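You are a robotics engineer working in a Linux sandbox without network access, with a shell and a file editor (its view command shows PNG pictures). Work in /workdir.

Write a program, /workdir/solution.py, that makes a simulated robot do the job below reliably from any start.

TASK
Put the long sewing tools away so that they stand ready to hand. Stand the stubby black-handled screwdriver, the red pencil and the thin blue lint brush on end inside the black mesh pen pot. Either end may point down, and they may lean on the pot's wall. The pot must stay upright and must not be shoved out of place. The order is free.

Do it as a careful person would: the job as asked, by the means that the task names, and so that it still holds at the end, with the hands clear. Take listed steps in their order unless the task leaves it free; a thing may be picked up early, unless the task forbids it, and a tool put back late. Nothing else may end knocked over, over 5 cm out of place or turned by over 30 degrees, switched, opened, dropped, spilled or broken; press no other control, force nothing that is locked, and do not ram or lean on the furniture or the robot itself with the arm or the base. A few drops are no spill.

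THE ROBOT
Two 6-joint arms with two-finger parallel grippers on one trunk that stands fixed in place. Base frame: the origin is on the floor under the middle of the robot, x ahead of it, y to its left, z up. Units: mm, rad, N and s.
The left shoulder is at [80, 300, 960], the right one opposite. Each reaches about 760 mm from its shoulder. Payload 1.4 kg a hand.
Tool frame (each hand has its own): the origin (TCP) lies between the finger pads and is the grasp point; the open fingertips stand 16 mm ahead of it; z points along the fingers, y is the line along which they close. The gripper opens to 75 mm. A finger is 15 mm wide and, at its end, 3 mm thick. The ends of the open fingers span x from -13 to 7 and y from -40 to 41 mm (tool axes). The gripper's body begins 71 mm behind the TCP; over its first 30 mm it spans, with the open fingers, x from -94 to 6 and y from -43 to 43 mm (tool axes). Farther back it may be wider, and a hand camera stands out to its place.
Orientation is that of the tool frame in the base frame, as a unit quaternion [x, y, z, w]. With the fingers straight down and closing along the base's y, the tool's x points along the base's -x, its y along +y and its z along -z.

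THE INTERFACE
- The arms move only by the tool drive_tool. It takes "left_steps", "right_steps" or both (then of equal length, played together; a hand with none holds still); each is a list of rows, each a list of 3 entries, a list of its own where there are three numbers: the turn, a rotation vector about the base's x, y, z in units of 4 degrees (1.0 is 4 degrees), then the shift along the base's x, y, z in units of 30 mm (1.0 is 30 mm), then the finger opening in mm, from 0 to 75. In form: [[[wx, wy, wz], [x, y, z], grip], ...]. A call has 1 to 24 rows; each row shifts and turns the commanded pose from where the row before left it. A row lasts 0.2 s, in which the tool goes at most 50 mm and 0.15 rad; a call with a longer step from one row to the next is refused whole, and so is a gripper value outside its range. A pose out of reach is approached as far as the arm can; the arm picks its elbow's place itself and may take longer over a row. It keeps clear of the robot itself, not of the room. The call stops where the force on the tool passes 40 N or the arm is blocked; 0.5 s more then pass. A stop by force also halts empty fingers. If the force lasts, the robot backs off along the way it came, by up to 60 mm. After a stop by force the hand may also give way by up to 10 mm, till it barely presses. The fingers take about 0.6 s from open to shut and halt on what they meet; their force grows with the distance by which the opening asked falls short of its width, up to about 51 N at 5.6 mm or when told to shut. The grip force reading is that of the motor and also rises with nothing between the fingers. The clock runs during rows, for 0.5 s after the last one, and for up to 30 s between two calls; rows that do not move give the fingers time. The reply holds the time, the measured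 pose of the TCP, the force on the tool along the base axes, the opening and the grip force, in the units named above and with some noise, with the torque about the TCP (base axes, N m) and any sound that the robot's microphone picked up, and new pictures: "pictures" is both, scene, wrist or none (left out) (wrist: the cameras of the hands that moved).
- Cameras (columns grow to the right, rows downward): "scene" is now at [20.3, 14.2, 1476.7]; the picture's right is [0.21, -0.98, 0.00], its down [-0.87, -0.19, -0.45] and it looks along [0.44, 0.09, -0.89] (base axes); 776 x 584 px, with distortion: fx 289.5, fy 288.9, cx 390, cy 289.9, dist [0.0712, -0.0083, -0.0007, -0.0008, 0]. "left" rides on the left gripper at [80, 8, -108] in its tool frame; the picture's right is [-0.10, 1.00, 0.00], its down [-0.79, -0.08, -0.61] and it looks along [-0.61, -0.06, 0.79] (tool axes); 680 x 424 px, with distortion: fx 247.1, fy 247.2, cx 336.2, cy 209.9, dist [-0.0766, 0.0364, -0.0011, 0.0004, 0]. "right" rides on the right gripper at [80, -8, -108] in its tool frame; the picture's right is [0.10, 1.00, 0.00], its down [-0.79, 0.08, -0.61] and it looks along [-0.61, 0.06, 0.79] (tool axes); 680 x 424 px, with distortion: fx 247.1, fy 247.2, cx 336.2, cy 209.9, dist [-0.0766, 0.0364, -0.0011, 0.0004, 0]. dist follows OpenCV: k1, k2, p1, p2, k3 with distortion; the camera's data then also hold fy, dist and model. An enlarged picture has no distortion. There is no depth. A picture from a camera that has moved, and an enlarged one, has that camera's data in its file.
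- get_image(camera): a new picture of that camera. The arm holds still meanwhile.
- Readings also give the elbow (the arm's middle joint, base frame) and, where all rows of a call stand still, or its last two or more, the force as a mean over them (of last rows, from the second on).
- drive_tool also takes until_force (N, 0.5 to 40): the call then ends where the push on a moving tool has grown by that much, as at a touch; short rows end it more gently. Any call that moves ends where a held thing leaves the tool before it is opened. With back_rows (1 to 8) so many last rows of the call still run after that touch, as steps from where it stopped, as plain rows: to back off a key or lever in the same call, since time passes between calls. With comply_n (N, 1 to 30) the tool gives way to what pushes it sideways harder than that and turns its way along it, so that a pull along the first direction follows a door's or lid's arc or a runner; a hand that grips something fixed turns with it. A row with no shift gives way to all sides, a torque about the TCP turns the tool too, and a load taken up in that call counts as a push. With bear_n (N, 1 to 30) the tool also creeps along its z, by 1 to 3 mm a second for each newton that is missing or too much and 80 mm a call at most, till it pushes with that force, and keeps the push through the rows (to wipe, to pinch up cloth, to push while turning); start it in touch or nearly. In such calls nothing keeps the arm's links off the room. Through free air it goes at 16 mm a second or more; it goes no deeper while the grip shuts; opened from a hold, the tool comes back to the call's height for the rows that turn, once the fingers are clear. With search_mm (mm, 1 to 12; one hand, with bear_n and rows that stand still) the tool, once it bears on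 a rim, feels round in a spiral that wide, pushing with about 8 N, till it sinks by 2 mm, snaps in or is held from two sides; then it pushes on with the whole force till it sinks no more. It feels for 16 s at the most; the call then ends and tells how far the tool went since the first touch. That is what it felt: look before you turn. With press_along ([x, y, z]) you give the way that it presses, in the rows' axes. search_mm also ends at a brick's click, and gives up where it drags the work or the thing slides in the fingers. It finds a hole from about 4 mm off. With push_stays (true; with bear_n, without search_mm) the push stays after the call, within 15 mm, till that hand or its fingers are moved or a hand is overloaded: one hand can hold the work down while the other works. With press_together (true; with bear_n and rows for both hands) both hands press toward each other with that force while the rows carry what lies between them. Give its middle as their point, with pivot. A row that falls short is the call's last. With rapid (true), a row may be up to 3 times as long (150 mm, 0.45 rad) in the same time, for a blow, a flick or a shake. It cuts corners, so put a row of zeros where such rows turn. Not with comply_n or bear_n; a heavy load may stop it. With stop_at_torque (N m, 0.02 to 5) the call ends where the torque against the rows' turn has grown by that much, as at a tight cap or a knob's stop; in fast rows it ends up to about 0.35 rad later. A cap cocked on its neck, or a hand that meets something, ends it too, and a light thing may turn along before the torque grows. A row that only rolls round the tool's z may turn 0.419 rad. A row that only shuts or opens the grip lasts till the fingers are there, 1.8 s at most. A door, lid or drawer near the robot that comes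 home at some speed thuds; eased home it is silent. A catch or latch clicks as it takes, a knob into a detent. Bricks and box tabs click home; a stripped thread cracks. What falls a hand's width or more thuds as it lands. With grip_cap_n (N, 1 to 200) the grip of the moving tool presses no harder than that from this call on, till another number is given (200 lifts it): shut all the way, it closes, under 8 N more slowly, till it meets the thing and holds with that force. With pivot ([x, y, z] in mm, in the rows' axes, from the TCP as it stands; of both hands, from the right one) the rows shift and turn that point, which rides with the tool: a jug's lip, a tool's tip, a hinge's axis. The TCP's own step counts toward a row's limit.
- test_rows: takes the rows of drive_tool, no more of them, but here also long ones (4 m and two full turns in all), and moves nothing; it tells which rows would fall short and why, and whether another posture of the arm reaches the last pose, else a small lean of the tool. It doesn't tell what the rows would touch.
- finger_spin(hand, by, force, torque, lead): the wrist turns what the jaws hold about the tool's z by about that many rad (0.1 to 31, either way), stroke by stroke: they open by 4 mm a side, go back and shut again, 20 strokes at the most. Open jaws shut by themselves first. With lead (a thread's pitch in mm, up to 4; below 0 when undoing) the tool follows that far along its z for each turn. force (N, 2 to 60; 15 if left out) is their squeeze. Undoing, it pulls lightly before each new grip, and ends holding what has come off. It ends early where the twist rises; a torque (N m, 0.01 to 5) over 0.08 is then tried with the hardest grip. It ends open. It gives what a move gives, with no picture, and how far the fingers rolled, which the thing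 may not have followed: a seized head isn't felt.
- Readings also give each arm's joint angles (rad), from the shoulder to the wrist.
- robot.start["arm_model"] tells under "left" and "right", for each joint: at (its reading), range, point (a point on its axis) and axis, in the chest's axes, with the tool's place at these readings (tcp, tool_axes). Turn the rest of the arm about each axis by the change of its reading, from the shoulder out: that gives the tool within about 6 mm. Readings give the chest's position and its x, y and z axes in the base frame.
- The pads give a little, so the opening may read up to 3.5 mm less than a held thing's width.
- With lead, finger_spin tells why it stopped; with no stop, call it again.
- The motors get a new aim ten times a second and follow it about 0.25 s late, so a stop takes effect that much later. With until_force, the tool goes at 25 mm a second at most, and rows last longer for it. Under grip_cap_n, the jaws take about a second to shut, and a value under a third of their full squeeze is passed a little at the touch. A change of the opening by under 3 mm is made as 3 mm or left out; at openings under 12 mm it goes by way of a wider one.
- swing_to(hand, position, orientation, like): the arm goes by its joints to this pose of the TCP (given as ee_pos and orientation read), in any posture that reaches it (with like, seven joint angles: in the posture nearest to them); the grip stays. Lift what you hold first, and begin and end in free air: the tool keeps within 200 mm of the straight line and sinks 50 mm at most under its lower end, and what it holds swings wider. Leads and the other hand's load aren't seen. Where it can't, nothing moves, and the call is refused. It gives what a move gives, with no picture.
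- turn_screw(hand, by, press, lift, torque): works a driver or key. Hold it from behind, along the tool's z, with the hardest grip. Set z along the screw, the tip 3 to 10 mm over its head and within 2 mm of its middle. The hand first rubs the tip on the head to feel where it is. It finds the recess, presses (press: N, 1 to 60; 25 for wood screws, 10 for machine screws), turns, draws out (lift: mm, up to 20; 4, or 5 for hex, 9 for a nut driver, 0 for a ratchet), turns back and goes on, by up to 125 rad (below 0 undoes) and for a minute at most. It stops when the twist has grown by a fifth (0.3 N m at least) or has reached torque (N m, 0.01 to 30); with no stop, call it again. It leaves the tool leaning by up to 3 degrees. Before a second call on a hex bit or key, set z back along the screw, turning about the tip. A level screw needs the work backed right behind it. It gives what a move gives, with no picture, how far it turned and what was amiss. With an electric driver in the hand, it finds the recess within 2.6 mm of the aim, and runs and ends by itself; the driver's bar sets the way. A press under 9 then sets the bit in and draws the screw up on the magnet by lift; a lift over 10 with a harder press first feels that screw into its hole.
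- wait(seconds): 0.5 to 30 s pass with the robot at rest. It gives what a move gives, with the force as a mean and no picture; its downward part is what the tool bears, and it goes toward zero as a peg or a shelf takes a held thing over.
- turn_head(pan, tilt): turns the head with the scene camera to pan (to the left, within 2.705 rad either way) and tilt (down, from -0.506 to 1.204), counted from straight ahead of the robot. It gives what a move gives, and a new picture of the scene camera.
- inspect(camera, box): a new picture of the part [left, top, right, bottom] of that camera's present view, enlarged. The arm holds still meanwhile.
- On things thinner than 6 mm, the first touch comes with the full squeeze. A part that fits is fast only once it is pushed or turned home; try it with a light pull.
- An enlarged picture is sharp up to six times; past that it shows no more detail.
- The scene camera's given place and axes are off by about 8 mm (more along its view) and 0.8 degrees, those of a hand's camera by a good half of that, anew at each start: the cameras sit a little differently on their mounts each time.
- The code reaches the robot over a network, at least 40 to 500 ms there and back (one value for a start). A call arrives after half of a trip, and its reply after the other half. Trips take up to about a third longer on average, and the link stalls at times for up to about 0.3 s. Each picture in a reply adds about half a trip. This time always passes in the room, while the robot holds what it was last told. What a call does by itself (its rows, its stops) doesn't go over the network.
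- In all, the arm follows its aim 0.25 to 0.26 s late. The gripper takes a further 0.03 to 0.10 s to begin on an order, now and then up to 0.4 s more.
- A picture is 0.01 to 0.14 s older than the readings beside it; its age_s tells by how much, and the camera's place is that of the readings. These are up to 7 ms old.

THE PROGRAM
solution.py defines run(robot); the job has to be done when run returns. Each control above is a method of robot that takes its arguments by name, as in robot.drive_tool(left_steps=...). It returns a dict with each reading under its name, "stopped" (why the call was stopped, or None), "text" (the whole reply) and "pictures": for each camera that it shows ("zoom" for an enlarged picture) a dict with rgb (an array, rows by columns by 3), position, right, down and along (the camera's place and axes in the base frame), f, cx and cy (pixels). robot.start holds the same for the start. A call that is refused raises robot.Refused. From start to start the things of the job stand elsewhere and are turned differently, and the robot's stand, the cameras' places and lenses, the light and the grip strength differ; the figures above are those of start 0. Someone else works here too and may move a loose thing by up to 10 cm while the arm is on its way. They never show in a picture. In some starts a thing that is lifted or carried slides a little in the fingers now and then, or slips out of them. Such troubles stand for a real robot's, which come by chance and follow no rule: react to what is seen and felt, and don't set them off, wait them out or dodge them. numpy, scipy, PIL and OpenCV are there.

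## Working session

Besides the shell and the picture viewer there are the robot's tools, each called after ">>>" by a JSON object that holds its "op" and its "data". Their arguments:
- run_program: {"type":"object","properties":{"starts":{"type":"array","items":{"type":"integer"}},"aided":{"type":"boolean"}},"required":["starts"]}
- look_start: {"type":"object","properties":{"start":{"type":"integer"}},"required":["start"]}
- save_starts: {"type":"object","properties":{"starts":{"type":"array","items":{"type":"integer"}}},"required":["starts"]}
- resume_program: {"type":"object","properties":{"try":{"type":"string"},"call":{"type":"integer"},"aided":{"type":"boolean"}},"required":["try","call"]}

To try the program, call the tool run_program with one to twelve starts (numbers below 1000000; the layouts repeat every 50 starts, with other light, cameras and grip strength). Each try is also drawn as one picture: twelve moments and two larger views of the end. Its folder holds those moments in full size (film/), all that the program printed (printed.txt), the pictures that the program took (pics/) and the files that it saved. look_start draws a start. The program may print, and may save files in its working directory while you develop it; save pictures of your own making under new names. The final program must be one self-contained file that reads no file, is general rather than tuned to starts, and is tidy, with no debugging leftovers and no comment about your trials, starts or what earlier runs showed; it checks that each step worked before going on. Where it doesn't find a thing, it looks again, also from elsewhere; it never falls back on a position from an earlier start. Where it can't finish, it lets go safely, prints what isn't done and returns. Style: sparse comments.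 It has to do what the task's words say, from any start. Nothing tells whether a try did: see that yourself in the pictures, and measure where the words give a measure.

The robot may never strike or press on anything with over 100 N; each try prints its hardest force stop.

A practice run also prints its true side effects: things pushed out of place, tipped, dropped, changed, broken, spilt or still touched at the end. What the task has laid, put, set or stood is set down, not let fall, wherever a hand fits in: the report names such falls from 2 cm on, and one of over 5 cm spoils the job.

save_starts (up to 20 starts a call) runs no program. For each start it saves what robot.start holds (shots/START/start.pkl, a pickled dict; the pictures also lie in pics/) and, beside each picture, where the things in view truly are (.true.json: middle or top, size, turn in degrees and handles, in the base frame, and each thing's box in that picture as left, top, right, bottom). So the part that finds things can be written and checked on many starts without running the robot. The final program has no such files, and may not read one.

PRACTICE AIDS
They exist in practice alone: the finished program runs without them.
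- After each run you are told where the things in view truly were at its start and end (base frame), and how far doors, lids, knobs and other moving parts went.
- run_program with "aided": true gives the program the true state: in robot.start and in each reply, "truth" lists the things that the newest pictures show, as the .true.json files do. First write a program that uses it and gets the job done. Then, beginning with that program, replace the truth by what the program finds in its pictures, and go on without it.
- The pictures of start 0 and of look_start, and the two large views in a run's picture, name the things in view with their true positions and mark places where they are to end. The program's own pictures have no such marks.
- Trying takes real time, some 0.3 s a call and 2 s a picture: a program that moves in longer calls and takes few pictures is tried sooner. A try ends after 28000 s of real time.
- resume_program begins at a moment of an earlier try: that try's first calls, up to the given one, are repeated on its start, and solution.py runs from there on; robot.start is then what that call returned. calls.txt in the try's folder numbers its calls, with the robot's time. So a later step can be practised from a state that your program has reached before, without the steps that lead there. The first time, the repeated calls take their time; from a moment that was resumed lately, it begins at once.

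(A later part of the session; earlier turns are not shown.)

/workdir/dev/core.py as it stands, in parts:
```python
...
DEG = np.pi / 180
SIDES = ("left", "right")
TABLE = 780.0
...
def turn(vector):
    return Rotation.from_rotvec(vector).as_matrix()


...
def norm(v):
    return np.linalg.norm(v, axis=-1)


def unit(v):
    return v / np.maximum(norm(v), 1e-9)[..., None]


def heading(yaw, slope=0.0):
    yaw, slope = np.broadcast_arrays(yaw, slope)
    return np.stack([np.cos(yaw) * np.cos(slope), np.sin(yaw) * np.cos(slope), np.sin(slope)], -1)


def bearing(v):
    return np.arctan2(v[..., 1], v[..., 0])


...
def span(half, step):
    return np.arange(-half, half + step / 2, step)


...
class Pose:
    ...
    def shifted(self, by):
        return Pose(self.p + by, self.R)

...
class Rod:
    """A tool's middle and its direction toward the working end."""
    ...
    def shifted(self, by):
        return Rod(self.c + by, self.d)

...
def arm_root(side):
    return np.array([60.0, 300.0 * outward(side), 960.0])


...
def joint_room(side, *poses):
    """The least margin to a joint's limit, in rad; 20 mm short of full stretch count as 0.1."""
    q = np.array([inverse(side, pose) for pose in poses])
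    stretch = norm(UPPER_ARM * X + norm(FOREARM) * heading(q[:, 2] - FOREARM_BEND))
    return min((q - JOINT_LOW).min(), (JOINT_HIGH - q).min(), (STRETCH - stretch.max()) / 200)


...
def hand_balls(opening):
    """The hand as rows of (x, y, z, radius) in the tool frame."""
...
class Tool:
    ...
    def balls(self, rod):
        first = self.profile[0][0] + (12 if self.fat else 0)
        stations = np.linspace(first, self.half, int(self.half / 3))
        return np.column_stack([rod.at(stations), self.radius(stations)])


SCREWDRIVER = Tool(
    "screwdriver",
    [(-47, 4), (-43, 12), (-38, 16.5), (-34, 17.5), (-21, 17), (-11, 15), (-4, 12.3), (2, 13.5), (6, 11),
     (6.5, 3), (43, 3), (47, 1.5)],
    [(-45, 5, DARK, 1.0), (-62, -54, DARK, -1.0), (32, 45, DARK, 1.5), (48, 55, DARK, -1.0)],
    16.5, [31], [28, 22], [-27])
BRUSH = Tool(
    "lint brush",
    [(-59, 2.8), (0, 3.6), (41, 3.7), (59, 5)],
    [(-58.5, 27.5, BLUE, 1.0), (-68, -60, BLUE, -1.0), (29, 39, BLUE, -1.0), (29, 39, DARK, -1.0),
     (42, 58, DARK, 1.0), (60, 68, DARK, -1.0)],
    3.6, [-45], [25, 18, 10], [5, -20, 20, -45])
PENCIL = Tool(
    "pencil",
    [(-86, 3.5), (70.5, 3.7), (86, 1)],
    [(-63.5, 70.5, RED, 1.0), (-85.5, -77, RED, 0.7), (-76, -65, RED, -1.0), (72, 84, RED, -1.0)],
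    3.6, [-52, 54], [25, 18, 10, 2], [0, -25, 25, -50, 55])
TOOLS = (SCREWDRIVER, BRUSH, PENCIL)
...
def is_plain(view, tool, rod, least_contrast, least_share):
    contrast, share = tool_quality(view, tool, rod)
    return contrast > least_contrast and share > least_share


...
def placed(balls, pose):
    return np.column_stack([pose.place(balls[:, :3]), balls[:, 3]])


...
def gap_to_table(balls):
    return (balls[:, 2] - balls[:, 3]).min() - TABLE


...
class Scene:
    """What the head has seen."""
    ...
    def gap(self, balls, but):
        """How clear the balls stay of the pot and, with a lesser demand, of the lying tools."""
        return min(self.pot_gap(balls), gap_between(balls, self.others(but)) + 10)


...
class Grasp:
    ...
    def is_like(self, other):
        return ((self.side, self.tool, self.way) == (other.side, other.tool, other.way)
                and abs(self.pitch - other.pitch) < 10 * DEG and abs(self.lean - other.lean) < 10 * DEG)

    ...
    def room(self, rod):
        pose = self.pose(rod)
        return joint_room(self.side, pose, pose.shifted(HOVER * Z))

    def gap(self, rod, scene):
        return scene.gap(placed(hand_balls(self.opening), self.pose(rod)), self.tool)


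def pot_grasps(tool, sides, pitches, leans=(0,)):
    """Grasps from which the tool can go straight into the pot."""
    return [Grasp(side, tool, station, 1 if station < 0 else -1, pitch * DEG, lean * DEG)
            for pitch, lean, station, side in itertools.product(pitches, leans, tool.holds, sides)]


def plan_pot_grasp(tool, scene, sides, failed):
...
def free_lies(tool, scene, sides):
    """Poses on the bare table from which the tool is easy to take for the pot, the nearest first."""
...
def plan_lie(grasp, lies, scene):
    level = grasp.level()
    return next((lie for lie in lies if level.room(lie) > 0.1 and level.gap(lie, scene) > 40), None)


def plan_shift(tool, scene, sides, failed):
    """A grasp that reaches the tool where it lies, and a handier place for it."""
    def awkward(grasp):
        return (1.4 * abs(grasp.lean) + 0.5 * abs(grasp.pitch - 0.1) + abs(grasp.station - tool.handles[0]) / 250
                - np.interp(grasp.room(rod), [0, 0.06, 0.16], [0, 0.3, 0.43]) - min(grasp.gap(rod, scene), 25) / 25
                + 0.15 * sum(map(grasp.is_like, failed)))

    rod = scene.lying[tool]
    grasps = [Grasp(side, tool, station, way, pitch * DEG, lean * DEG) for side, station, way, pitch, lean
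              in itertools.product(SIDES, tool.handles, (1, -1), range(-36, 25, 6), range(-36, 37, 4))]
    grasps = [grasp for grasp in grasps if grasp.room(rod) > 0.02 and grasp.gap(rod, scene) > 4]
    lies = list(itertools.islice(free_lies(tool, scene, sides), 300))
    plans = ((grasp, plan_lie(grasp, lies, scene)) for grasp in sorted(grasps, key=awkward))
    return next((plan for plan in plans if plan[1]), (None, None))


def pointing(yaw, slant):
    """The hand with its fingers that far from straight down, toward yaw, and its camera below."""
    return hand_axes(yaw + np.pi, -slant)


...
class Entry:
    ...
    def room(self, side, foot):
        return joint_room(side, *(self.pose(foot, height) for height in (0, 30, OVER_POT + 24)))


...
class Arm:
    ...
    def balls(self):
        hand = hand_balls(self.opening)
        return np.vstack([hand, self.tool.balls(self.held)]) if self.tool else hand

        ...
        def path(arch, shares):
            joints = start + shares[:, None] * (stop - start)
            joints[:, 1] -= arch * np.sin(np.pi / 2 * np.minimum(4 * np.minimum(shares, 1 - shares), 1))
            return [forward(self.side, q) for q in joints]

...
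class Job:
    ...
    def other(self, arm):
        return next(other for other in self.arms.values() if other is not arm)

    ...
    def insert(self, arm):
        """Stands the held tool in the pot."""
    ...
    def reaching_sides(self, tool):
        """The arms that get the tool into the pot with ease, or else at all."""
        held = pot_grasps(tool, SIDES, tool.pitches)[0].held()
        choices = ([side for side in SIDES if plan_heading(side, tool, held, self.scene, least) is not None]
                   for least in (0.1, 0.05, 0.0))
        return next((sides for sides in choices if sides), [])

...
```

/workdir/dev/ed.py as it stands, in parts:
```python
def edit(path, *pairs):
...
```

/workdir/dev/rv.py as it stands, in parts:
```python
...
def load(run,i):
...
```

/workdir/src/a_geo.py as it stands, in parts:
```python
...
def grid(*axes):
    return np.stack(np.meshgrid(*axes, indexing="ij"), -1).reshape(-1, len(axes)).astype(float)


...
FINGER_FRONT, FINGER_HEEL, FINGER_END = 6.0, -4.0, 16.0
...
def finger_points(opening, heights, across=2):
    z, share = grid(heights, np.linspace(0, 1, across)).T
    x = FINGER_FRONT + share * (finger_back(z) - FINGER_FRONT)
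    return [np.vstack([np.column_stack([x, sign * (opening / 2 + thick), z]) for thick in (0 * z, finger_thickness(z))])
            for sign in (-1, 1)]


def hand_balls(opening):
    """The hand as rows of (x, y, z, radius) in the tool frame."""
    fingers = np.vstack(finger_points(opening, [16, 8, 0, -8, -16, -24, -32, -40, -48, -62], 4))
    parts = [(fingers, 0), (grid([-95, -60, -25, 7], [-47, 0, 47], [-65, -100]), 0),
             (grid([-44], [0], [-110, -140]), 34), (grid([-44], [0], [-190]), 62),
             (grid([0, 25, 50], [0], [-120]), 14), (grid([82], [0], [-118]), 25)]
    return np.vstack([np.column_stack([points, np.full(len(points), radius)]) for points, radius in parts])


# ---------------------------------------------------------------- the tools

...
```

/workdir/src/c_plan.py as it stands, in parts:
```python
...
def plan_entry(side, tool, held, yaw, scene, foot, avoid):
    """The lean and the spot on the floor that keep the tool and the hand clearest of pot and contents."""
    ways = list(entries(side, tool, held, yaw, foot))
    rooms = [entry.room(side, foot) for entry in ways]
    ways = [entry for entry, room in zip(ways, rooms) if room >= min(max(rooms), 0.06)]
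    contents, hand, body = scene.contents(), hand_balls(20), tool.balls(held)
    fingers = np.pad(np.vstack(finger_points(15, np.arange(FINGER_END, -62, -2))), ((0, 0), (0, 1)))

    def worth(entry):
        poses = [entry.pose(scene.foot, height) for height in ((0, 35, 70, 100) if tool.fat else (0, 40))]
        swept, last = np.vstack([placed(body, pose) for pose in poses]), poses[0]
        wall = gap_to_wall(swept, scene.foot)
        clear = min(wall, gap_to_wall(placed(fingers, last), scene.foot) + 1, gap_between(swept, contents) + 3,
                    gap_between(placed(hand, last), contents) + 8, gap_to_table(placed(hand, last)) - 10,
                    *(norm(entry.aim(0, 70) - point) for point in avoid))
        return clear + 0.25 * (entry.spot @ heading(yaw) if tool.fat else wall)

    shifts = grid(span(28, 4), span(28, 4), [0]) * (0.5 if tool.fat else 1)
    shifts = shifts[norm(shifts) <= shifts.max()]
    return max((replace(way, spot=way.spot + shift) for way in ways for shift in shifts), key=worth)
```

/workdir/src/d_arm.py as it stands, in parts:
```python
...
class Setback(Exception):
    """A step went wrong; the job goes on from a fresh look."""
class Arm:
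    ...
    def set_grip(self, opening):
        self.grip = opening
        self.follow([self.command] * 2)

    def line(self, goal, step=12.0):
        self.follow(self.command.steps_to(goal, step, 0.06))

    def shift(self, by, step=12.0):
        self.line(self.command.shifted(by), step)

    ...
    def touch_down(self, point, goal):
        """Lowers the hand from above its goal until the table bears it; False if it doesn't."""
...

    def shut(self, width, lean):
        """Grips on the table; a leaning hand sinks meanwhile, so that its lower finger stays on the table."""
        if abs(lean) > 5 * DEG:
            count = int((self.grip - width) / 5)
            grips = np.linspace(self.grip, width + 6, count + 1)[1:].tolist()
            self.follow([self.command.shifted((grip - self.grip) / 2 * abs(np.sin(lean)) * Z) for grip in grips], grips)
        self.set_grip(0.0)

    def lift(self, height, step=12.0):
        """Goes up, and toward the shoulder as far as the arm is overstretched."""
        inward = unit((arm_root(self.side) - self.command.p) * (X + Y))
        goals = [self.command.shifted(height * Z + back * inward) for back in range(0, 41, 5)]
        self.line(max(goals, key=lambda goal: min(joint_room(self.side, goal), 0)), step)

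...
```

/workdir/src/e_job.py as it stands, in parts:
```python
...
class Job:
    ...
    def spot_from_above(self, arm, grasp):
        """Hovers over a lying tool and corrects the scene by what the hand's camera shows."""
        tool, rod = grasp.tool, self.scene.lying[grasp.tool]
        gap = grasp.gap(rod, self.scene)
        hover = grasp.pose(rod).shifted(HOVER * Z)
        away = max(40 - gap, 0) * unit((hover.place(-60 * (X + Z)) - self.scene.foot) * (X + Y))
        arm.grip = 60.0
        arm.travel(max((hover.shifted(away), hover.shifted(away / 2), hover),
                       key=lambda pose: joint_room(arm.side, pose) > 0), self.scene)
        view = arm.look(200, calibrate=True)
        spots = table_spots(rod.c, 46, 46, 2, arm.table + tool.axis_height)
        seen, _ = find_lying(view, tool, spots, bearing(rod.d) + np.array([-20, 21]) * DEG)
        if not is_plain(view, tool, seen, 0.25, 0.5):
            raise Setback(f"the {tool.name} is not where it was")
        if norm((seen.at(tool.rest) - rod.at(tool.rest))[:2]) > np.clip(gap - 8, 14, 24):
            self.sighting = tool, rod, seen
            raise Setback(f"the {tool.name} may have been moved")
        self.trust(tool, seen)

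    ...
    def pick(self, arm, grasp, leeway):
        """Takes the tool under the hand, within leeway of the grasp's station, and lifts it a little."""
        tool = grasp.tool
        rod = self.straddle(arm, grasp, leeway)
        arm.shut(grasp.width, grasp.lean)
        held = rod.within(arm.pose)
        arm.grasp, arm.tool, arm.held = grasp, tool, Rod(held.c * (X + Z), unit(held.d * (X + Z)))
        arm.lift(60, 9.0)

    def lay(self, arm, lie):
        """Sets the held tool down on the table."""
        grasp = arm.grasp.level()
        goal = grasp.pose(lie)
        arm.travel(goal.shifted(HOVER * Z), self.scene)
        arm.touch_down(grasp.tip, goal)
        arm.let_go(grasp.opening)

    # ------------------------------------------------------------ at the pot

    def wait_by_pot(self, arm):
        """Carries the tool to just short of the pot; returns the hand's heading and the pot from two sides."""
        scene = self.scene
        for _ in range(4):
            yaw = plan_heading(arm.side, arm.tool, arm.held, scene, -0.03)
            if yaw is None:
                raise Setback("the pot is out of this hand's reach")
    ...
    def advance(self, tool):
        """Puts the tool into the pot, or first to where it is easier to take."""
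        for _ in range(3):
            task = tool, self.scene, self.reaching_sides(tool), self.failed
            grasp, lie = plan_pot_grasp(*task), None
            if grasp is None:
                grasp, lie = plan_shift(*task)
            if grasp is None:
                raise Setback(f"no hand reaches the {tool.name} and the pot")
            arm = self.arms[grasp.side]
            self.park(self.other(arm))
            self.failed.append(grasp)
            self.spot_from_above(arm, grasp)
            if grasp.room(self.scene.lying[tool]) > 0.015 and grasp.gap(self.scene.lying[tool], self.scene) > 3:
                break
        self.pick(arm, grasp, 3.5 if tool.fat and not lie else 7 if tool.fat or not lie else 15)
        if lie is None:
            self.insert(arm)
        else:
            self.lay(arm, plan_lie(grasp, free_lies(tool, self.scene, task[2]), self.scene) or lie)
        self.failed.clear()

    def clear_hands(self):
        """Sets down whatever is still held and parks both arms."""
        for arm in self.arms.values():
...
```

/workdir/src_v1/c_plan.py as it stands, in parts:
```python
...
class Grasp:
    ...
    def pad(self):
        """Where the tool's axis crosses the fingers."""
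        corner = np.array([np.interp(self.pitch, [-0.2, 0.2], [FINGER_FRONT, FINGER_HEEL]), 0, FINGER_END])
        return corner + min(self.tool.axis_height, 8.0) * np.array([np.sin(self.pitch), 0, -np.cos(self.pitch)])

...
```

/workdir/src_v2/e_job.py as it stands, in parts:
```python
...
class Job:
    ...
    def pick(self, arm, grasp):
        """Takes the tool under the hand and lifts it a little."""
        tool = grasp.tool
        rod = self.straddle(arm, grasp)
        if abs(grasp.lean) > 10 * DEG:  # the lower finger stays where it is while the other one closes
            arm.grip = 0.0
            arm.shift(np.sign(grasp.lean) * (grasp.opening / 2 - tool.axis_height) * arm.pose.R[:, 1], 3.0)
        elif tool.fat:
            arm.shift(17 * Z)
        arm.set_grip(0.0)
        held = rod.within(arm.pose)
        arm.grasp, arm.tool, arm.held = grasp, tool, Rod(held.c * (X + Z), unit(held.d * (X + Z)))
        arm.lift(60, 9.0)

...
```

```bash
cd /workdir && cat dev/hook.py && cat dev/exp2.py && cat dev/t8.py && cat dev/ed.py && cat dev/build.py && ls runs
```

```text
import pickle as _pk, traceback as _tb
np.set_printoptions(precision=1, suppress=True)
_T, _V, _L, _S = [], [], [], {'n': 0, 'depth': 0, 'truth': {}, 't': 0}
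_NAME = {'screwdriver': 'stubby screwdriver', 'lint brush': 'lint brush', 'pencil': 'pencil'}
def _say(*a):
    _T.append(f"[{_S['n']}] " + ' '.join(f'{x:.2f}' if isinstance(x, float) else str(x) for x in a))
    if _S.get('live'): open('trace.txt', 'a').write(_T[-1] + '\n')
_D = []
def _flush(keep):
    while len(_V) > keep:
        v = _V.pop(0)
        e = cv2.Canny((v.maps[..., 3] * 255).astype(np.uint8), 50, 100); im = v.im.copy(); im[e > 0] = (255, 200, 0)
        cv2.imwrite(f'v{v.id:02d}.jpg', im, [cv2.IMWRITE_JPEG_QUALITY, 88])
        _D.append(dict(n=v.n, args=getattr(v, 'args', None), distance=v.distance, camera=(v.camera.p, v.camera.R), truth=v.truth, pic={**v.pic, 'rgb': cv2.imencode('.png', v.pic['rgb'])[1]}))
class _Robot:
    def __init__(s, r): s._r = r; s.Refused = r.Refused; s.start = r.start; s._note('start', {}, r.start)
    def _note(s, n, k, r):
        for t in r.get('truth') or []: _S['truth'][t['name']] = t
        _L.append((_S['n'], n, k, {a: b for a, b in r.items() if a not in ('pictures',)}))
        if r.get('stopped'): _say('STOPPED', r['stopped'][:150])
        for line in r.get('text', '').split('\n'):
            if 'sound' in line or 'thud' in line or 'heard' in line: _say('SOUND', line)
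    def __getattr__(s, n):
        def f(**k):
            _S['n'] += 1; r = getattr(s._r, n)(**k); s._note(n, k, r); return r
        return f
_vi = View.__init__
def _vinit(s, picture, distance):
    if _S.get('live'): _flush(7)
    _vi(s, picture, distance); s.id = len(_V) + len(_D); s.pic = picture; s.distance = distance; s.im = picture['rgb'][..., ::-1].copy(); s.n = _S['n']; s.truth = dict(_S['truth']); _V.append(s)
View.__init__ = _vinit
def _poly(v, pts, col): cv2.polylines(v.im, [np.round(np.clip(v.project(pts), -3000, 3000) * 8).astype(np.int32)], False, col, 1, cv2.LINE_AA, 3)
def _rod(v, tool, rod, col=(0, 255, 0)):
    s, r = np.array(tool.profile).T; a = unit(np.cross(rod.d, rod.c - v.camera.p))
    _poly(v, np.vstack([rod.at(s) + r[:, None] * a, (rod.at(s) - r[:, None] * a)[::-1], rod.at(s[:1]) + r[0] * a]), col)
def _pot(v, f):
    for h, r in ((98, 40.5), (0, 40.5)): _poly(v, f + h * Z + r * heading(np.arange(41) * 9 * DEG), (0, 255, 255))
def _tr(name):
    t = _S['truth'].get(name); return f"true {t['centre']} yaw {t['yaw']} tilt {t['tilt']}" if t else ''
def _wrap(name, after):
    f = globals()[name]
    def g(*a, **k):
        _S['depth'] += 1
        try: r = f(*a, **k)
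        finally: _S['depth'] -= 1
        if _S['depth'] == 0: after(r, *a)
        return r
    globals()[name] = g
def _rodfit(name):
    def after(r, v, tool, *a):
        if name == 'find_lying' and r[0] is not None and v.pic.get('dist') is None and not is_plain(v, tool, r[0], 0.29, 0.5): return
        if r[0] is None:
            if v.pic.get('dist') is not None or name == 'find_standing': _say(name, f'v{v.id}', tool.name, None, float(r[1]))
            return
        extra = ''
        if name in ('fit_slide', 'fit_hanging', 'fit_lying'):
            _rod(v, tool, a[0], (255, 0, 255)); extra = f'moved {r[0].c - a[0].c} {rotvec(Rotation.align_vectors(r[0].d[None], a[0].d[None])[0].as_matrix()) / DEG}'
        _rod(v, tool, r[0]); _say(name, f'v{v.id}', tool.name, r[0].c, f'yaw {bearing(r[0].d) / DEG:.0f} tilt {np.arccos(abs(r[0].d[2])) / DEG:.0f} score {r[1]:.1f} q', *map(float, tool_quality(v, tool, r[0])), extra, _tr(_NAME[tool.name]) if name in ('find_standing', 'find_lying') else '')
    return after
for _n in ('find_lying', 'fit_lying'): _wrap(_n, _rodfit(_n))
def _carried(r, views, tool, held, hand):
    a, b = held.carried(hand), r[0]; e = lower_end(tool, held)[0] * tool.half
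    for v in views:
        v.im[..., 2] = np.maximum(v.im[..., 2], (v.maps[..., 0] + .5) * 160); _rod(v, tool, a, (255, 0, 255)); _rod(v, tool, b); v.args = (tool.name, held.c, held.d, hand.p, hand.R)
    t = _S['truth']; err = b.c - _S['job'].scene.foot - (np.array(t[_NAME[tool.name]]['centre']) - np.array(t['pen pot']['centre'][:2] + [780])) if t else ''
    _say('carried', f'v{views[0].id}', 'score', float(r[1]), 'turn', (np.cross(a.d, b.d) @ hand.R) / DEG, 'tip moved', b.at(e) - a.at(e), 'ERR', err)
def _standing(r, views, tool, way, foot):
    if r[0]:
        for v in views: _rod(v, tool, r[0])
    t = _S['truth']; err = r[0].c - foot - (np.array(t[_NAME[tool.name]]['centre']) - np.array(t['pen pot']['centre'][:2] + [780])) if t and r[0] else ''
    _say('standing', [v.id for v in views], tool.name, 'score', float(r[1]), *((r[0].c - foot, 'lean', round(np.arccos(abs(r[0].d[2])) / DEG), [round(float(tool_score(v, tool, r[0].c[None], r[0].d[None])[0])) for v in views]) if r[0] else ()), 'ERR', err)
    for v in views: _S.setdefault('feet', {})[v.id] = foot
_wrap('find_standing', _standing)
def _tilted(r, v, foot, reach):
    for h in (98, 0): _poly(v, r[0] + POT_TOP + ((h - 98) * Z + 40.5 * heading(np.arange(41) * 9 * DEG)) @ turn(r[1]).T, (0, 255, 255))
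    _say('side', f'v{v.id}', r[0] - foot, r[1][:2] / DEG, float(r[2]))
_wrap('find_tilted_pot', _tilted)
_ji = Job.__init__
Job.__init__ = lambda s, r: (_S.update(job=s), _ji(s, r))[1]
_wrap('fit_carried', _carried)
View.__deepcopy__ = lambda s, m: (lambda c: (c.__dict__.update(s.__dict__), setattr(c, 'maps', s.maps.copy()), c)[-1])(object.__new__(View))
_wrap('find_pot', lambda r, v, *a: (_pot(v, r[0]), r[1] > .36 and len(a[0]) > 9000 and v.pic.get('dist') is None or _say('find_pot', f'v{v.id}', r[0], float(r[1]))))
_wrap('fit_mount', lambda r, v, *a: _say('mount', f'v{v.id}', r[0], float(r[1])))
def _g(g): return g and f'{g.side} s{g.station} w{g.way} p{g.pitch / DEG:.0f} l{g.lean / DEG:.0f}'
_wrap('plan_pot_grasp', lambda r, *a: r and _say('POT GRASP', a[0].name, _g(r), 'room', float(r.room(a[1].lying[a[0]])), 'gap', float(r.gap(a[1].lying[a[0]], a[1]))))
_wrap('plan_shift', lambda r, *a: _say('SHIFT', a[0].name, _g(r[0]), r[1] and (r[1].c[:2].tolist(), round(bearing(r[1].d) / DEG), round(r[0].room(a[1].lying[a[0]]), 2), round(r[0].gap(a[1].lying[a[0]], a[1])))))
_wrap('plan_entry', lambda r, *a: _say('entry yaw', round(a[3] / DEG), 'slant', round(r.slant / DEG), '+', round(r.swing / DEG), 'lean', round((np.arccos(lower_end(a[1], a[2])[0] * a[2].d[2]) - r.slant) / DEG), 'spot', r.spot, 'end', r.end, 'room', float(r.room(a[0], a[5]))))
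def _meth(cls, name, after):
    f = getattr(cls, name)
    def g(s, *a, **k):
        r = f(s, *a, **k); after(r, s, *a); return r
    setattr(cls, name, g)
_meth(Arm, 'lower', lambda r, s, p, aim, h, *a: _say('lower', r, 'at', s.pose.place(p), 'off', (s.pose.place(p) - aim(s.pose.place(p)[2]).place(p))[:2], 'to', float(h), 'tips', float(s.fingertip_level()), 'F', s.borne))
_meth(Arm, 'reach', lambda r, s, g, p, *a: norm(g.place(p) - s.pose.place(p)) > 2.5 and _say('reach err', s.pose.place(p) - g.place(p)))
_meth(Arm, 'set_grip', lambda r, s, o: _say('grip', float(o), '->', s.opening))
_meth(Job, 'line_up', lambda r, s, arm, *a: r[0] and _say('line_up bias', r[1] - s.scene.foot, 'w', arm.opening))
_meth(Job, 'pick', lambda r, s, arm, g, *a: _say('picked', arm.held.c, round(np.arctan2(arm.held.d[2], arm.held.d[0]) / DEG), 'plan', g.held().c, 'offset', s.offset[:2], 'w', arm.opening))
_si = Setback.__init__
Setback.__init__ = lambda s, m: (_si(s, m), _say('SETBACK', m))[0]
_run = run
def run(robot):
    _S['live'] = True
    try: _run(_Robot(robot))
    except Exception: _say(_tb.format_exc()); print(_tb.format_exc()[-400:])
    finally:
        _flush(0)
        _pk.dump({'calls': _L, 'views': _D}, open('log.pkl', 'wb'))
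def _work(s):
    s.clear_hands(); s.turn_head()
    def safe(f):
        try: s.clear_hands(); s.survey(); f(); return True
        except (Setback, KeyError) as e: return False
    for _ in range(4):
        if not s.inserted: safe(lambda: s.advance(SCREWDRIVER))
    for tool, side in ((BRUSH, 'right'), (PENCIL, 'left')):
        arm = s.arms[side]; lie = Rod(np.array([560., 280 * outward(side), TABLE + 3.6]), Y)
        def place():
            g, _ = plan_shift(tool, s.scene, SIDES, []); assert g.side == side
            s.spot_from_above(arm, g); s.pick(arm, g, 15)
            s.lay(arm, max((lie, Rod(lie.c, -lie.d)), key=lambda l: joint_room(side, g.level().pose(l.shifted(-80 * X)))))
        for name, R, opening, tip, beyond in [('l48', hand_axes(-np.pi / 2 * outward(side), 0, 48 * DEG * outward(side)), 0, [0, 0, 16], 24), ('l36', hand_axes(-np.pi / 2 * outward(side), 0, 36 * DEG * outward(side)), 0, [0, 0, 16], 20),
                                         ('p-36', hand_axes(np.pi, -36 * DEG), 50, [6, 0, 16], 18), ('l22', hand_axes(-np.pi / 2 * outward(side), 0, 22 * DEG * outward(side)), 0, [0, 0, 16], 18)]:
            for _ in range(3):
                if safe(place): break
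            def trial():
                rod = s.scene.lying[tool]; p = np.array(tip, float)
                goal = Pose(rod.c * (X + Y) + beyond * X + TABLE * Z - R @ p, R)
                arm.grip = opening; arm.travel(goal.shifted(HOVER * Z), s.scene)
                arm.touch_down(p, goal)
                out = []
                for i in range(5):
                    if i: arm.shift(-20 * X - 1.5 * Z, 5.0)
                    arm.look(150); t = _S['truth'][_NAME[tool.name]]
                    out.append(f"tip {arm.pose.place(p)[[0, 2]]} F{arm.borne:.0f} tool {t['centre'][0]:.0f} y{t['yaw']:.0f}")
                arm.lift(60); arm.look(200); t = _S['truth'][_NAME[tool.name]]
                _say('RESULT', tool.name, name, R[:, 2], ' | '.join(out), 'end', t['centre'], t['yaw'])
            safe(trial)
    return []
Job.work = _work
from core import *
import json,time,sys
N={'stubby screwdriver':SCREWDRIVER,'lint brush':BRUSH,'pencil':PENCIL}
class V: camera=Pose(np.array([33,0,1488.]),np.eye(3))
class A(Arm):
    def __init__(s,side): s.side=side;s.tool=None;s.opening=30;s.command=forward(side,LOOKOUTS[0]*(1 if side=="left" else MIRROR));s.log=[]
    def follow(s,poses,grips=None):
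        for p in poses:
            s.log.append((joint_room(s.side,p),p.place(s.held.at(s.tool.rest))[0] if s.tool else 999,s.sc.gap(placed(s.balls(),p),s.tool),p.p[2]))
        s.command=poses[-1]
for i in map(int,sys.argv[1:]) if len(sys.argv)>1 else range(30):
    T={t['name']:t for t in json.load(open(f'shots/{i}/pics/000_scene.true.json'))['things']}
    foot=np.array(T['pen pot']['centre'][:2]+[TABLE]);edge=T['marking chalk']['centre'][0]-373
    sc=Scene([V],foot,{},{N[n]:Rod(np.array(T[n]['centre'][:2]+[TABLE+N[n].axis_height]),heading(T[n]['yaw']*DEG)) for n in N})
    m=np.zeros((1000,1200),np.uint8);m[int(edge):int(edge)+315,:1000]=1;cv2.circle(m,(int(foot[1]+600),int(foot[0])),45,0,-1)
    sc.is_bare=lambda p:m[p[...,0].astype(int),p[...,1].astype(int)+600]>0
    job=Job.__new__(Job);job.scene=sc;o=[];t0=time.time()
    for tool in TOOLS:
        sides=job.reaching_sides(tool);rod=sc.lying[tool];g=plan_pot_grasp(tool,sc,sides,[]);txt=''
        if not g:
            g,lie=plan_shift(tool,sc,sides,[])
            if g is None: o.append('NONE');continue
            txt=f'S{g.side[0]} s{g.station} p{g.pitch/DEG:.0f} l{g.lean/DEG:.0f} r{g.room(rod):.2f} g{g.gap(rod,sc):.0f} '
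            a=A(g.side);a.sc=sc;a.tool=tool;a.held=g.held();a.command=g.pose(rod).shifted(60*Z);a.travel(g.level().pose(lie).shifted(HOVER*Z),sc)
            txt+=f'e{min(l[1] for l in a.log)-edge:.0f} ';rod=sc.lying[tool]=lie;g=plan_pot_grasp(tool,sc,sides,[])
        a=A(g.side);a.sc=sc;a.tool=tool;a.held=g.held();a.command=g.pose(rod).shifted(60*Z)
        yaw=plan_heading(g.side,tool,a.held,sc,0);a.travel(approach(g.side,yaw,lower_end(tool,a.held)[1],foot),sc);L=np.array(a.log)
        e=plan_entry(g.side,tool,a.held,yaw,sc,foot,[])
        txt+=f'|{g.side[0]}{len(sides)} p{g.pitch/DEG:.0f} l{g.lean/DEG:.0f} y{abs(yaw-bearing(foot-V.camera.p))/DEG:.0f} sl{e.slant/DEG:.0f}+{e.swing/DEG:.0f} r{e.room(g.side,foot):.2f} e{L[0,1]-edge:.0f}/{L[:,1].min()-edge:.0f}/{L[-1,1]-edge:.0f}'
        o.append(txt.ljust(70));del sc.lying[tool]
    print(str(i).ljust(2),*o,round(time.time()-t0),flush=True)
def edit(path, *pairs):
    s=open(path).read()
    for p in pairs:
        if len(p)==2:
            assert s.count(p[0])==1,(path,p[0],s.count(p[0])); s=s.replace(p[0],p[1])
        else:
            i=s.index(p[0]); j=s.index(p[1],i) if p[1] else len(s); s=s[:i]+p[2]+s[j:]
    open(path,'w').write(s)
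import glob,sys
src=''.join(open(f).read() for f in sorted(glob.glob('/workdir/src/*.py')))
open('/workdir/dev/core.py','w').write(src)
if len(sys.argv)>1:
    open('/workdir/solution.py','w').write(src+''.join('\n\n'+open(f).read() for f in sys.argv[1:] if f!='final'))
003_start4
004_start21
004_start4
005_start4
006_start13
007_start0
007_start22
007_start26
007_start8
008_start22
009_start22
010_start0
010_start2
010_start22
010_start26
010_start27
010_start8
011_start0
012_start2
013_start0
013_start8
014_start0
014_start2
015_start5
015_start7
016_start7
```

```bash
cd /workdir && cp -r src src_v4 && cat > /tmp/e.py <<'EOF'
import sys; sys.path.insert(0,'dev')
from ed import edit
edit('src/c_plan.py',
("""        return ((self.side, self.tool, self.way) == (other.side, other.tool, other.way)
""","""        return ((type(self), self.side, self.tool, self.way) == (type(other), other.side, other.tool, other.way)
"""),
("""def pot_grasps(tool, sides, pitches, leans=(0,)):""",
'''class Stroke(Grasp):
    """Shut fingertips that are set down beyond a tool, to draw it nearer."""
    opening = 0.0

    @property
    def tip(self):
        return super().tip * (X + Z)

    def inward(self, rod):
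        across = unit(np.cross(Z, rod.d))
        return across * np.sign(across @ (arm_root(self.side) - rod.c))

    def pose(self, rod):
        beyond = 10 + self.width / 2 * np.tan(np.pi / 4 + abs(self.lean) / 2)
        return super().pose(rod.shifted(-beyond * self.inward(rod)))


def pot_grasps(tool, sides, pitches, leans=(0,)):'''),
("def plan_shift(", "def pointing(", '''def plan_pull(stroke, scene):
    """Where a stroke should leave the tool: as well within a level hand's reach as the free room allows."""
    tool, rod = stroke.tool, scene.lying[stroke.tool]
    hand, edge = placed(hand_balls(0), stroke.pose(rod)), scene.edge()

    def ease(lie):
        grasps = (Grasp(side, tool, tool.handles[0], way, pitch * DEG)
                  for side, way, pitch in itertools.product(SIDES, (1, -1), (0, -15, -30)))
        return max(min(grasp.room(lie), 0.25, grasp.gap(lie, scene) / 200) for grasp in grasps)

    def is_free(pull):
        swept = np.vstack([tool.balls(rod), hand])
        return ((rod.c + pull)[0] > edge + 85 and joint_room(stroke.side, stroke.pose(rod.shifted(pull))) > 0.05
                and scene.gap(swept + np.append(pull + 35 * unit(pull), 0), tool) > min(scene.gap(swept, tool) - 1, 22))

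    ways = heading(bearing(stroke.inward(rod)) + np.array([0, -20, 20]) * DEG)
    pulls = [pull for way in ways for pull in itertools.takewhile(is_free, np.outer(np.arange(10, 141, 15), way))]
    return max((rod.shifted(pull) for pull in pulls if norm(pull) > 30), default=None,
               key=lambda lie: ease(lie) - norm(lie.c - rod.c) / 3000 + (lie.c - rod.c) @ ways[0] / 4000)


def plan_shift(tool, scene, sides, failed):
    """A grasp or a stroke that reaches the tool where it lies, and a handier place for it."""
    def awkward(grasp):
        if isinstance(grasp, Stroke):
            askew = 0.5 + 0.3 * abs(grasp.lean)
        else:
            askew = np.interp(abs(grasp.lean) / (2 if tool.fat else 1), [0, 12 * DEG, 36 * DEG], [0, 0.3, 1.8])
        return (askew + 0.5 * abs(grasp.pitch - 0.1) + abs(grasp.station - tool.handles[0]) / 250
                - np.interp(grasp.room(rod), [0, 0.06, 0.16], [0, 0.3, 0.43]) - min(grasp.gap(rod, scene), 25) / 25
                + 0.15 * sum(map(grasp.is_like, failed)))

    rod = scene.lying[tool]
    grasps = [kind(side, tool, station, way, pitch * DEG, lean * DEG)
              for kind, stations, leans in ((Grasp, tool.handles, span(32, 4)), (Stroke, tool.handles[:1], span(48, 8)))
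              for side, station, way, pitch, lean in itertools.product(SIDES, stations, (1, -1), range(-36, 25, 6), leans)]
    grasps = [grasp for grasp in grasps if grasp.room(rod) > 0.02 and grasp.gap(rod, scene) > 4
              and gap_to_table(placed(hand_balls(60)[-29:], grasp.pose(rod))) > 8]
    lies = list(itertools.islice(free_lies(tool, scene, sides), 300))
    plans = ((grasp, plan_pull(grasp, scene) if isinstance(grasp, Stroke) else plan_lie(grasp, lies, scene))
             for grasp in sorted(grasps, key=awkward))
    return next((plan for plan in plans if plan[1]), (None, None))


'''))
EOF
python3 /tmp/e.py && python3 dev/build.py && cat > dev/t19.py <<'EOF'
from core import *
import json,time,sys
N={'stubby screwdriver':SCREWDRIVER,'lint brush':BRUSH,'pencil':PENCIL}
class V: camera=Pose(np.array([33,0,1488.]),np.eye(3))
jig=float(sys.argv[1]);rng=np.random.default_rng(int(jig))
for i in map(int,sys.argv[2:]) if len(sys.argv)>2 else range(30):
    T={t['name']:t for t in json.load(open(f'shots/{i}/pics/000_scene.true.json'))['things']}
    foot=np.array(T['pen pot']['centre'][:2]+[TABLE]);edge=T['marking chalk']['centre'][0]-373
    sc=Scene([V],foot,{},{N[n]:Rod(np.array(T[n]['centre'][:2]+[TABLE+N[n].axis_height]),heading(T[n]['yaw']*DEG)) for n in N})
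    m=np.zeros((1000,1200),np.uint8);m[int(edge):int(edge)+315,:1000]=1;cv2.circle(m,(int(foot[1]+600),int(foot[0])),45,0,-1)
    sc.is_bare=lambda p:m[p[...,0].astype(int),p[...,1].astype(int)+600]>0
    job=Job.__new__(Job);job.scene=sc;o=[];t0=time.time()
    for tool in TOOLS:
        for _ in range(50):
            r=sc.lying[tool];r=Rod(r.c+jig*heading(rng.uniform(0,7)),turn(rng.normal(0,jig/300)*Z)@r.d)
            if sc.gap(tool.balls(r),tool)>20 and edge+20<tool.balls(r)[:,0].min() and tool.balls(r)[:,0].max()<edge+330: sc.lying[tool]=r;break
        sides=job.reaching_sides(tool);txt=''
        for _ in range(5):
            rod=sc.lying[tool];g=plan_pot_grasp(tool,sc,sides,[])
            if g: break
            g,lie=plan_shift(tool,sc,sides,[])
            if g is None: txt+=f'NONE {rod.c[:2].round()} {bearing(rod.d)/DEG:.0f}';break
            txt+=f'{type(g).__name__[0]}{g.side[0]} s{g.station} p{g.pitch/DEG:.0f} l{g.lean/DEG:.0f} r{g.room(rod):.2f} g{g.gap(rod,sc):.0f}'+(f' pull{norm(lie.c-rod.c):.0f}' if isinstance(g,Stroke) else '')+'; '
            sc.lying[tool]=lie
        o.append(txt);del sc.lying[tool]
    print(str(i).ljust(2),' | '.join(o),round(time.time()-t0),flush=True)
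EOF
python3 dev/t19.py 0
```

```text
0  Gr s-27 p-6 l-4 r0.17 g101;  | Sr s5 p24 l-32 r0.13 g27 pull130; Gr s5 p6 l0 r0.15 g46;  | Sl s0 p6 l40 r0.17 g75 pull130;  14
1  Gr s-27 p-6 l0 r0.22 g82;  | Gr s5 p-12 l0 r0.15 g146;  | Gl s0 p12 l0 r0.08 g28;  12
2   | Sr s5 p6 l-24 r0.20 g158 pull115;  | Sl s0 p6 l32 r0.20 g70 pull130;  9
3  Gl s-27 p6 l0 r0.21 g72;  | Gr s5 p-24 l0 r0.14 g75;  |  9
4  Gr s-27 p6 l0 r0.23 g46;  |  |  4
5  Gr s-27 p6 l0 r0.12 g52;  | Gr s5 p-36 l4 r0.07 g164;  | Gl s0 p-18 l0 r0.17 g162;  11
6  Gr s-27 p0 l0 r0.19 g36;  | Sr s5 p24 l-24 r0.10 g33 pull130;  | Gl s0 p-24 l0 r0.23 g108;  12
7  Gr s-27 p0 l0 r0.19 g55;  | Gr s5 p-36 l0 r0.13 g136;  |  9
8   | Gr s5 p-18 l0 r0.12 g138;  | Gl s0 p-24 l0 r0.17 g100;  9
9  Gr s-27 p6 l0 r0.32 g99;  | Gr s5 p-12 l-8 r0.12 g28;  |  8
10  | Gr s5 p-18 l0 r0.16 g270;  | Gl s0 p-12 l0 r0.13 g44;  7
11 Gr s-27 p-30 l0 r0.21 g25;  |  |  4
12 Gr s-27 p6 l0 r0.19 g46;  | Sr s5 p6 l24 r0.16 g97 pull115; Gr s5 p6 l0 r0.27 g132;  | Gl s0 p-12 l0 r0.14 g169;  17
13 Gr s-27 p6 l0 r0.25 g75;  |  |  5
14 Gr s-27 p-6 l0 r0.17 g119;  | Gr s5 p-36 l0 r0.19 g26;  | Gl s0 p-18 l0 r0.15 g113;  12
15  | Gr s5 p-36 l-4 r0.13 g28;  | Sl s0 p6 l32 r0.24 g75 pull115;  8
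16  | Gr s5 p6 l0 r0.08 g129;  | Gl s0 p0 l0 r0.45 g27;  8
17 Gr s-27 p-36 l0 r0.24 g63;  | Gr s5 p-18 l0 r0.22 g68;  | Gl s0 p-30 l0 r0.19 g129;  11
18 Gr s-27 p6 l0 r0.51 g123;  | Gl s5 p12 l8 r0.09 g27;  | Gl s-25 p-18 l4 r0.13 g25;  9
19 Gr s-27 p6 l-20 r0.49 g27;  |  | Gl s0 p-18 l0 r0.16 g102;  7
20  | Sr s5 p6 l24 r0.21 g100 pull100; Gr s5 p6 l0 r0.25 g121;  | Gl s0 p-6 l4 r0.06 g25;  12
21 Gr s-27 p-24 l0 r0.84 g32;  | Gr s5 p0 l0 r0.15 g124;  |  8
22  | Gr s5 p12 l-12 r0.03 g27;  |  4
23  |  |  2
24  | Gr s5 p0 l0 r0.15 g192;  |  5
25  | Gr s5 p6 l0 r0.14 g131;  |  4
26 Gr s-27 p6 l32 r0.06 g46;  | Gr s5 p-30 l0 r0.22 g155;  | Sl s0 p6 l-24 r0.20 g59 pull115;  11
27 Gr s-27 p-30 l0 r0.19 g44;  | Sr s5 p6 l-40 r0.23 g100 pull130;  | Sl s0 p6 l40 r0.20 g85 pull85;  11
28 Gr s-27 p6 l0 r0.29 g90;  | Gr s5 p6 l0 r0.11 g251;  |  8
29 Gr s-27 p-12 l0 r0.20 g40;  |  | Gl s0 p0 l0 r0.18 g206;  8
```

```bash
cd /workdir && cat > /tmp/e.py <<'EOF'
import sys; sys.path.insert(0,'dev')
from ed import edit
edit('src/a_geo.py',
("def hand_balls(", "# ---------------------------------------------------------------- the tools", '''def as_balls(points, radius=0.0):
    """Rows of (x, y, z, radius)."""
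    return np.column_stack([points, np.full(len(points), radius)])


HAND_BODY = np.vstack([
    as_balls(grid([-95, -60, -25, 7], [-47, 0, 47], [-65, -100])), as_balls(grid([-44], [0], [-110, -140]), 34),
    as_balls([[-44, 0, -190]], 62), as_balls(grid([0, 25, 50], [0], [-120]), 14), as_balls([[82, 0, -118]], 25)])


def hand_balls(opening):
    fingers = np.vstack(finger_points(opening, [16, 8, 0, -8, -16, -24, -32, -40, -48, -62], 4))
    return np.vstack([as_balls(fingers), HAND_BODY])


'''))
edit('src/c_plan.py',
("hand_balls(60)[-29:]","HAND_BODY"),
("(2 if tool.fat else 1), [0, 12","(1.6 if tool.fat else 1), [0, 12"),
("np.pad(np.vstack(finger_points(15, np.arange(FINGER_END, -62, -2))), ((0, 0), (0, 1)))","as_balls(np.vstack(finger_points(15, np.arange(FINGER_END, -62, -2))))"))
edit('src/d_arm.py',
("    def shut(self, width, lean):","    def lift(",""))
edit('src/e_job.py',
("        arm.shut(grasp.width, grasp.lean)\n","        arm.set_grip(0.0)\n"),
("is_plain(view, tool, seen, 0.25, 0.5)","is_plain(view, tool, seen, 0.25, 0.35)"),
("    # ------------------------------------------------------------ at the pot",
'''    def rake(self, arm, stroke, lie):
        """Draws the tool under the hand over the table."""
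        rod = self.scene.lying[stroke.tool]
        pull, arm.grip = lie.c - rod.c, stroke.opening
        if not arm.touch_down(stroke.tip, stroke.pose(rod)):
            raise Setback("the fingers did not find the table")
        arm.shift(pull + 35 * unit(pull) - 0.08 * norm(pull) * Z, 6.0)
        arm.line(arm.pose.shifted(-5 * unit(pull)))
        arm.lift(70)

    # ------------------------------------------------------------ at the pot'''),
("""        self.pick(arm, grasp, 3.5 if tool.fat and not lie else 7 if tool.fat or not lie else 15)
        if lie is None:
            self.insert(arm)
        else:
""","""        if lie is None:
            self.pick(arm, grasp, 3.5 if tool.fat else 7)
            self.insert(arm)
        elif isinstance(grasp, Stroke):
            self.rake(arm, grasp, plan_pull(grasp, self.scene) or lie)
        else:
            self.pick(arm, grasp, 7 if tool.fat else 15)
"""))
edit('dev/hook.py',("f'{g.side} s{g.station}","f'{type(g).__name__} {g.side} s{g.station}"))
EOF
python3 /tmp/e.py && python3 dev/build.py && (python3 dev/t19.py 80 > /tmp/a.txt & python3 dev/t19.py 70 > /tmp/b.txt; wait; cat /tmp/a.txt /tmp/b.txt | grep -E "NONE|S[lr]|l-?[1-3][0-9]|r0.0[0-5]| g[0-9];| g1[0-9];")
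```

```text
0  Gr s-27 p-12 l0 r0.12 g132;  |  | Sl s0 p-24 l-40 r0.28 g22 pull130;  7
2  Gr s-27 p6 l16 r0.16 g57;  | Sr s5 p6 l-32 r0.18 g218 pull130; Gr s5 p6 l0 r0.20 g212;  | Sl s0 p6 l24 r0.21 g61 pull100;  15
3  Gl s-27 p12 l0 r0.12 g26;  | Gr s5 p-18 l-12 r0.13 g26;  | Gl s0 p-24 l0 r0.14 g191;  10
4  Gr s-27 p6 l0 r0.39 g120;  | Gr s20 p-12 l-12 r0.09 g25;  |  6
5  Gr s-27 p-6 l0 r0.19 g75;  | Sr s5 p6 l-40 r0.19 g94 pull130; Gr s5 p6 l-4 r0.16 g85;  | Gl s0 p-24 l0 r0.21 g231;  13
11 Gr s-27 p-36 l8 r0.06 g8;  |  | Sl s0 p6 l-32 r0.26 g31 pull130;  8
12  | Sr s5 p6 l32 r0.16 g180 pull115; Gr s5 p6 l0 r0.07 g207;  | Gl s0 p-36 l0 r0.17 g136;  11
14 Gr s-27 p-24 l0 r0.23 g45;  | Sr s5 p-12 l-48 r0.14 g48 pull130; Gr s5 p-18 l0 r0.13 g53;  |  11
15 Gr s-27 p6 l-16 r0.17 g57;  | Gr s5 p-24 l0 r0.25 g25;  |  7
17 Gr s-27 p-36 l-20 r0.17 g32;  | Gr s5 p-36 l0 r0.18 g39;  | Gl s0 p-12 l0 r0.14 g80;  11
18 Gr s-27 p6 l0 r0.20 g94;  | Sr s5 p6 l40 r0.21 g50 pull130; Gr s5 p6 l0 r0.13 g88;  |  10
19 Gr s-27 p6 l16 r0.18 g11;  |  | Gl s0 p-12 l0 r0.14 g164;  7
20 Gr s-27 p6 l0 r0.39 g118;  | Gr s5 p6 l-12 r0.16 g48;  |  7
25 Gr s-27 p6 l16 r0.18 g26;  | Gr s5 p-6 l0 r0.12 g66;  |  9
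26 NONE [674. -12.] 128 | Gr s5 p-12 l0 r0.17 g121;  | Sl s0 p6 l-40 r0.20 g39 pull130; Gl s0 p6 l0 r0.09 g47;  15
27 Gr s-27 p-18 l0 r0.19 g96;  | Gr s5 p6 l12 r0.09 g40;  |  7
0   | Gr s20 p24 l-32 r0.07 g23;  | Sl s0 p6 l-40 r0.15 g125 pull130;  7
1  Gr s-27 p-6 l0 r0.19 g34;  | Gr s5 p-12 l0 r0.15 g201;  | Sl s0 p6 l-32 r0.25 g36 pull130;  11
2  Gr s-27 p6 l20 r0.18 g48;  | Gr s5 p6 l0 r0.16 g172;  | Sl s0 p6 l32 r0.23 g120 pull130;  12
5  Gr s-27 p0 l-16 r0.13 g30;  | Gr s5 p-36 l0 r0.23 g108;  | Gl s0 p0 l0 r0.19 g129;  11
6  Gr s-27 p-12 l0 r0.21 g73;  | Gr s5 p24 l-20 r0.05 g26;  | Gl s0 p-24 l0 r0.24 g164;  11
7  Gr s-27 p6 l0 r0.19 g59;  | Gr s5 p24 l-12 r0.09 g200;  |  9
9  Gr s-27 p6 l0 r0.48 g66;  | Sr s5 p0 l-48 r0.22 g68 pull100; Gr s5 p-18 l0 r0.18 g73;  |  10
14 Gr s-27 p-18 l0 r0.13 g57;  | Sr s5 p6 l32 r0.10 g25 pull40; Gr s5 p12 l8 r0.06 g30;  |  11
18 Gr s-27 p6 l0 r0.53 g98;  | Sr s5 p6 l-32 r0.25 g78 pull130; Gr s5 p6 l0 r0.26 g69;  | Gl s25 p12 l0 r0.10 g26;  13
20  | Gr s5 p6 l12 r0.07 g32;  | Sl s0 p6 l48 r0.18 g66 pull115; Gl s0 p-12 l0 r0.18 g69;  11
22 Gr s-27 p6 l0 r0.29 g147;  | Gr s5 p6 l-12 r0.06 g57;  |  7
23 Gr s-27 p6 l-20 r0.54 g24;  |  | Gl s0 p-30 l0 r0.19 g283;  6
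25 Gr s-27 p6 l12 r0.21 g10;  | Gr s5 p-12 l0 r0.16 g87;  |  8
26 Gr s-27 p6 l20 r0.13 g24;  | Gr s5 p-12 l0 r0.12 g179;  | Sl s0 p6 l40 r0.19 g121 pull130;  12
27 Gr s-27 p-36 l0 r0.13 g28;  | Sr s5 p6 l-40 r0.21 g37 pull130;  | Sl s0 p12 l40 r0.08 g25 pull130; Gl s0 p6 l-8 r0.12 g45;  15
29 Gr s-27 p6 l0 r0.21 g68;  | Sr s5 p6 l-24 r0.16 g39 pull115;  | Gl s0 p-12 l0 r0.21 g254;  10
```

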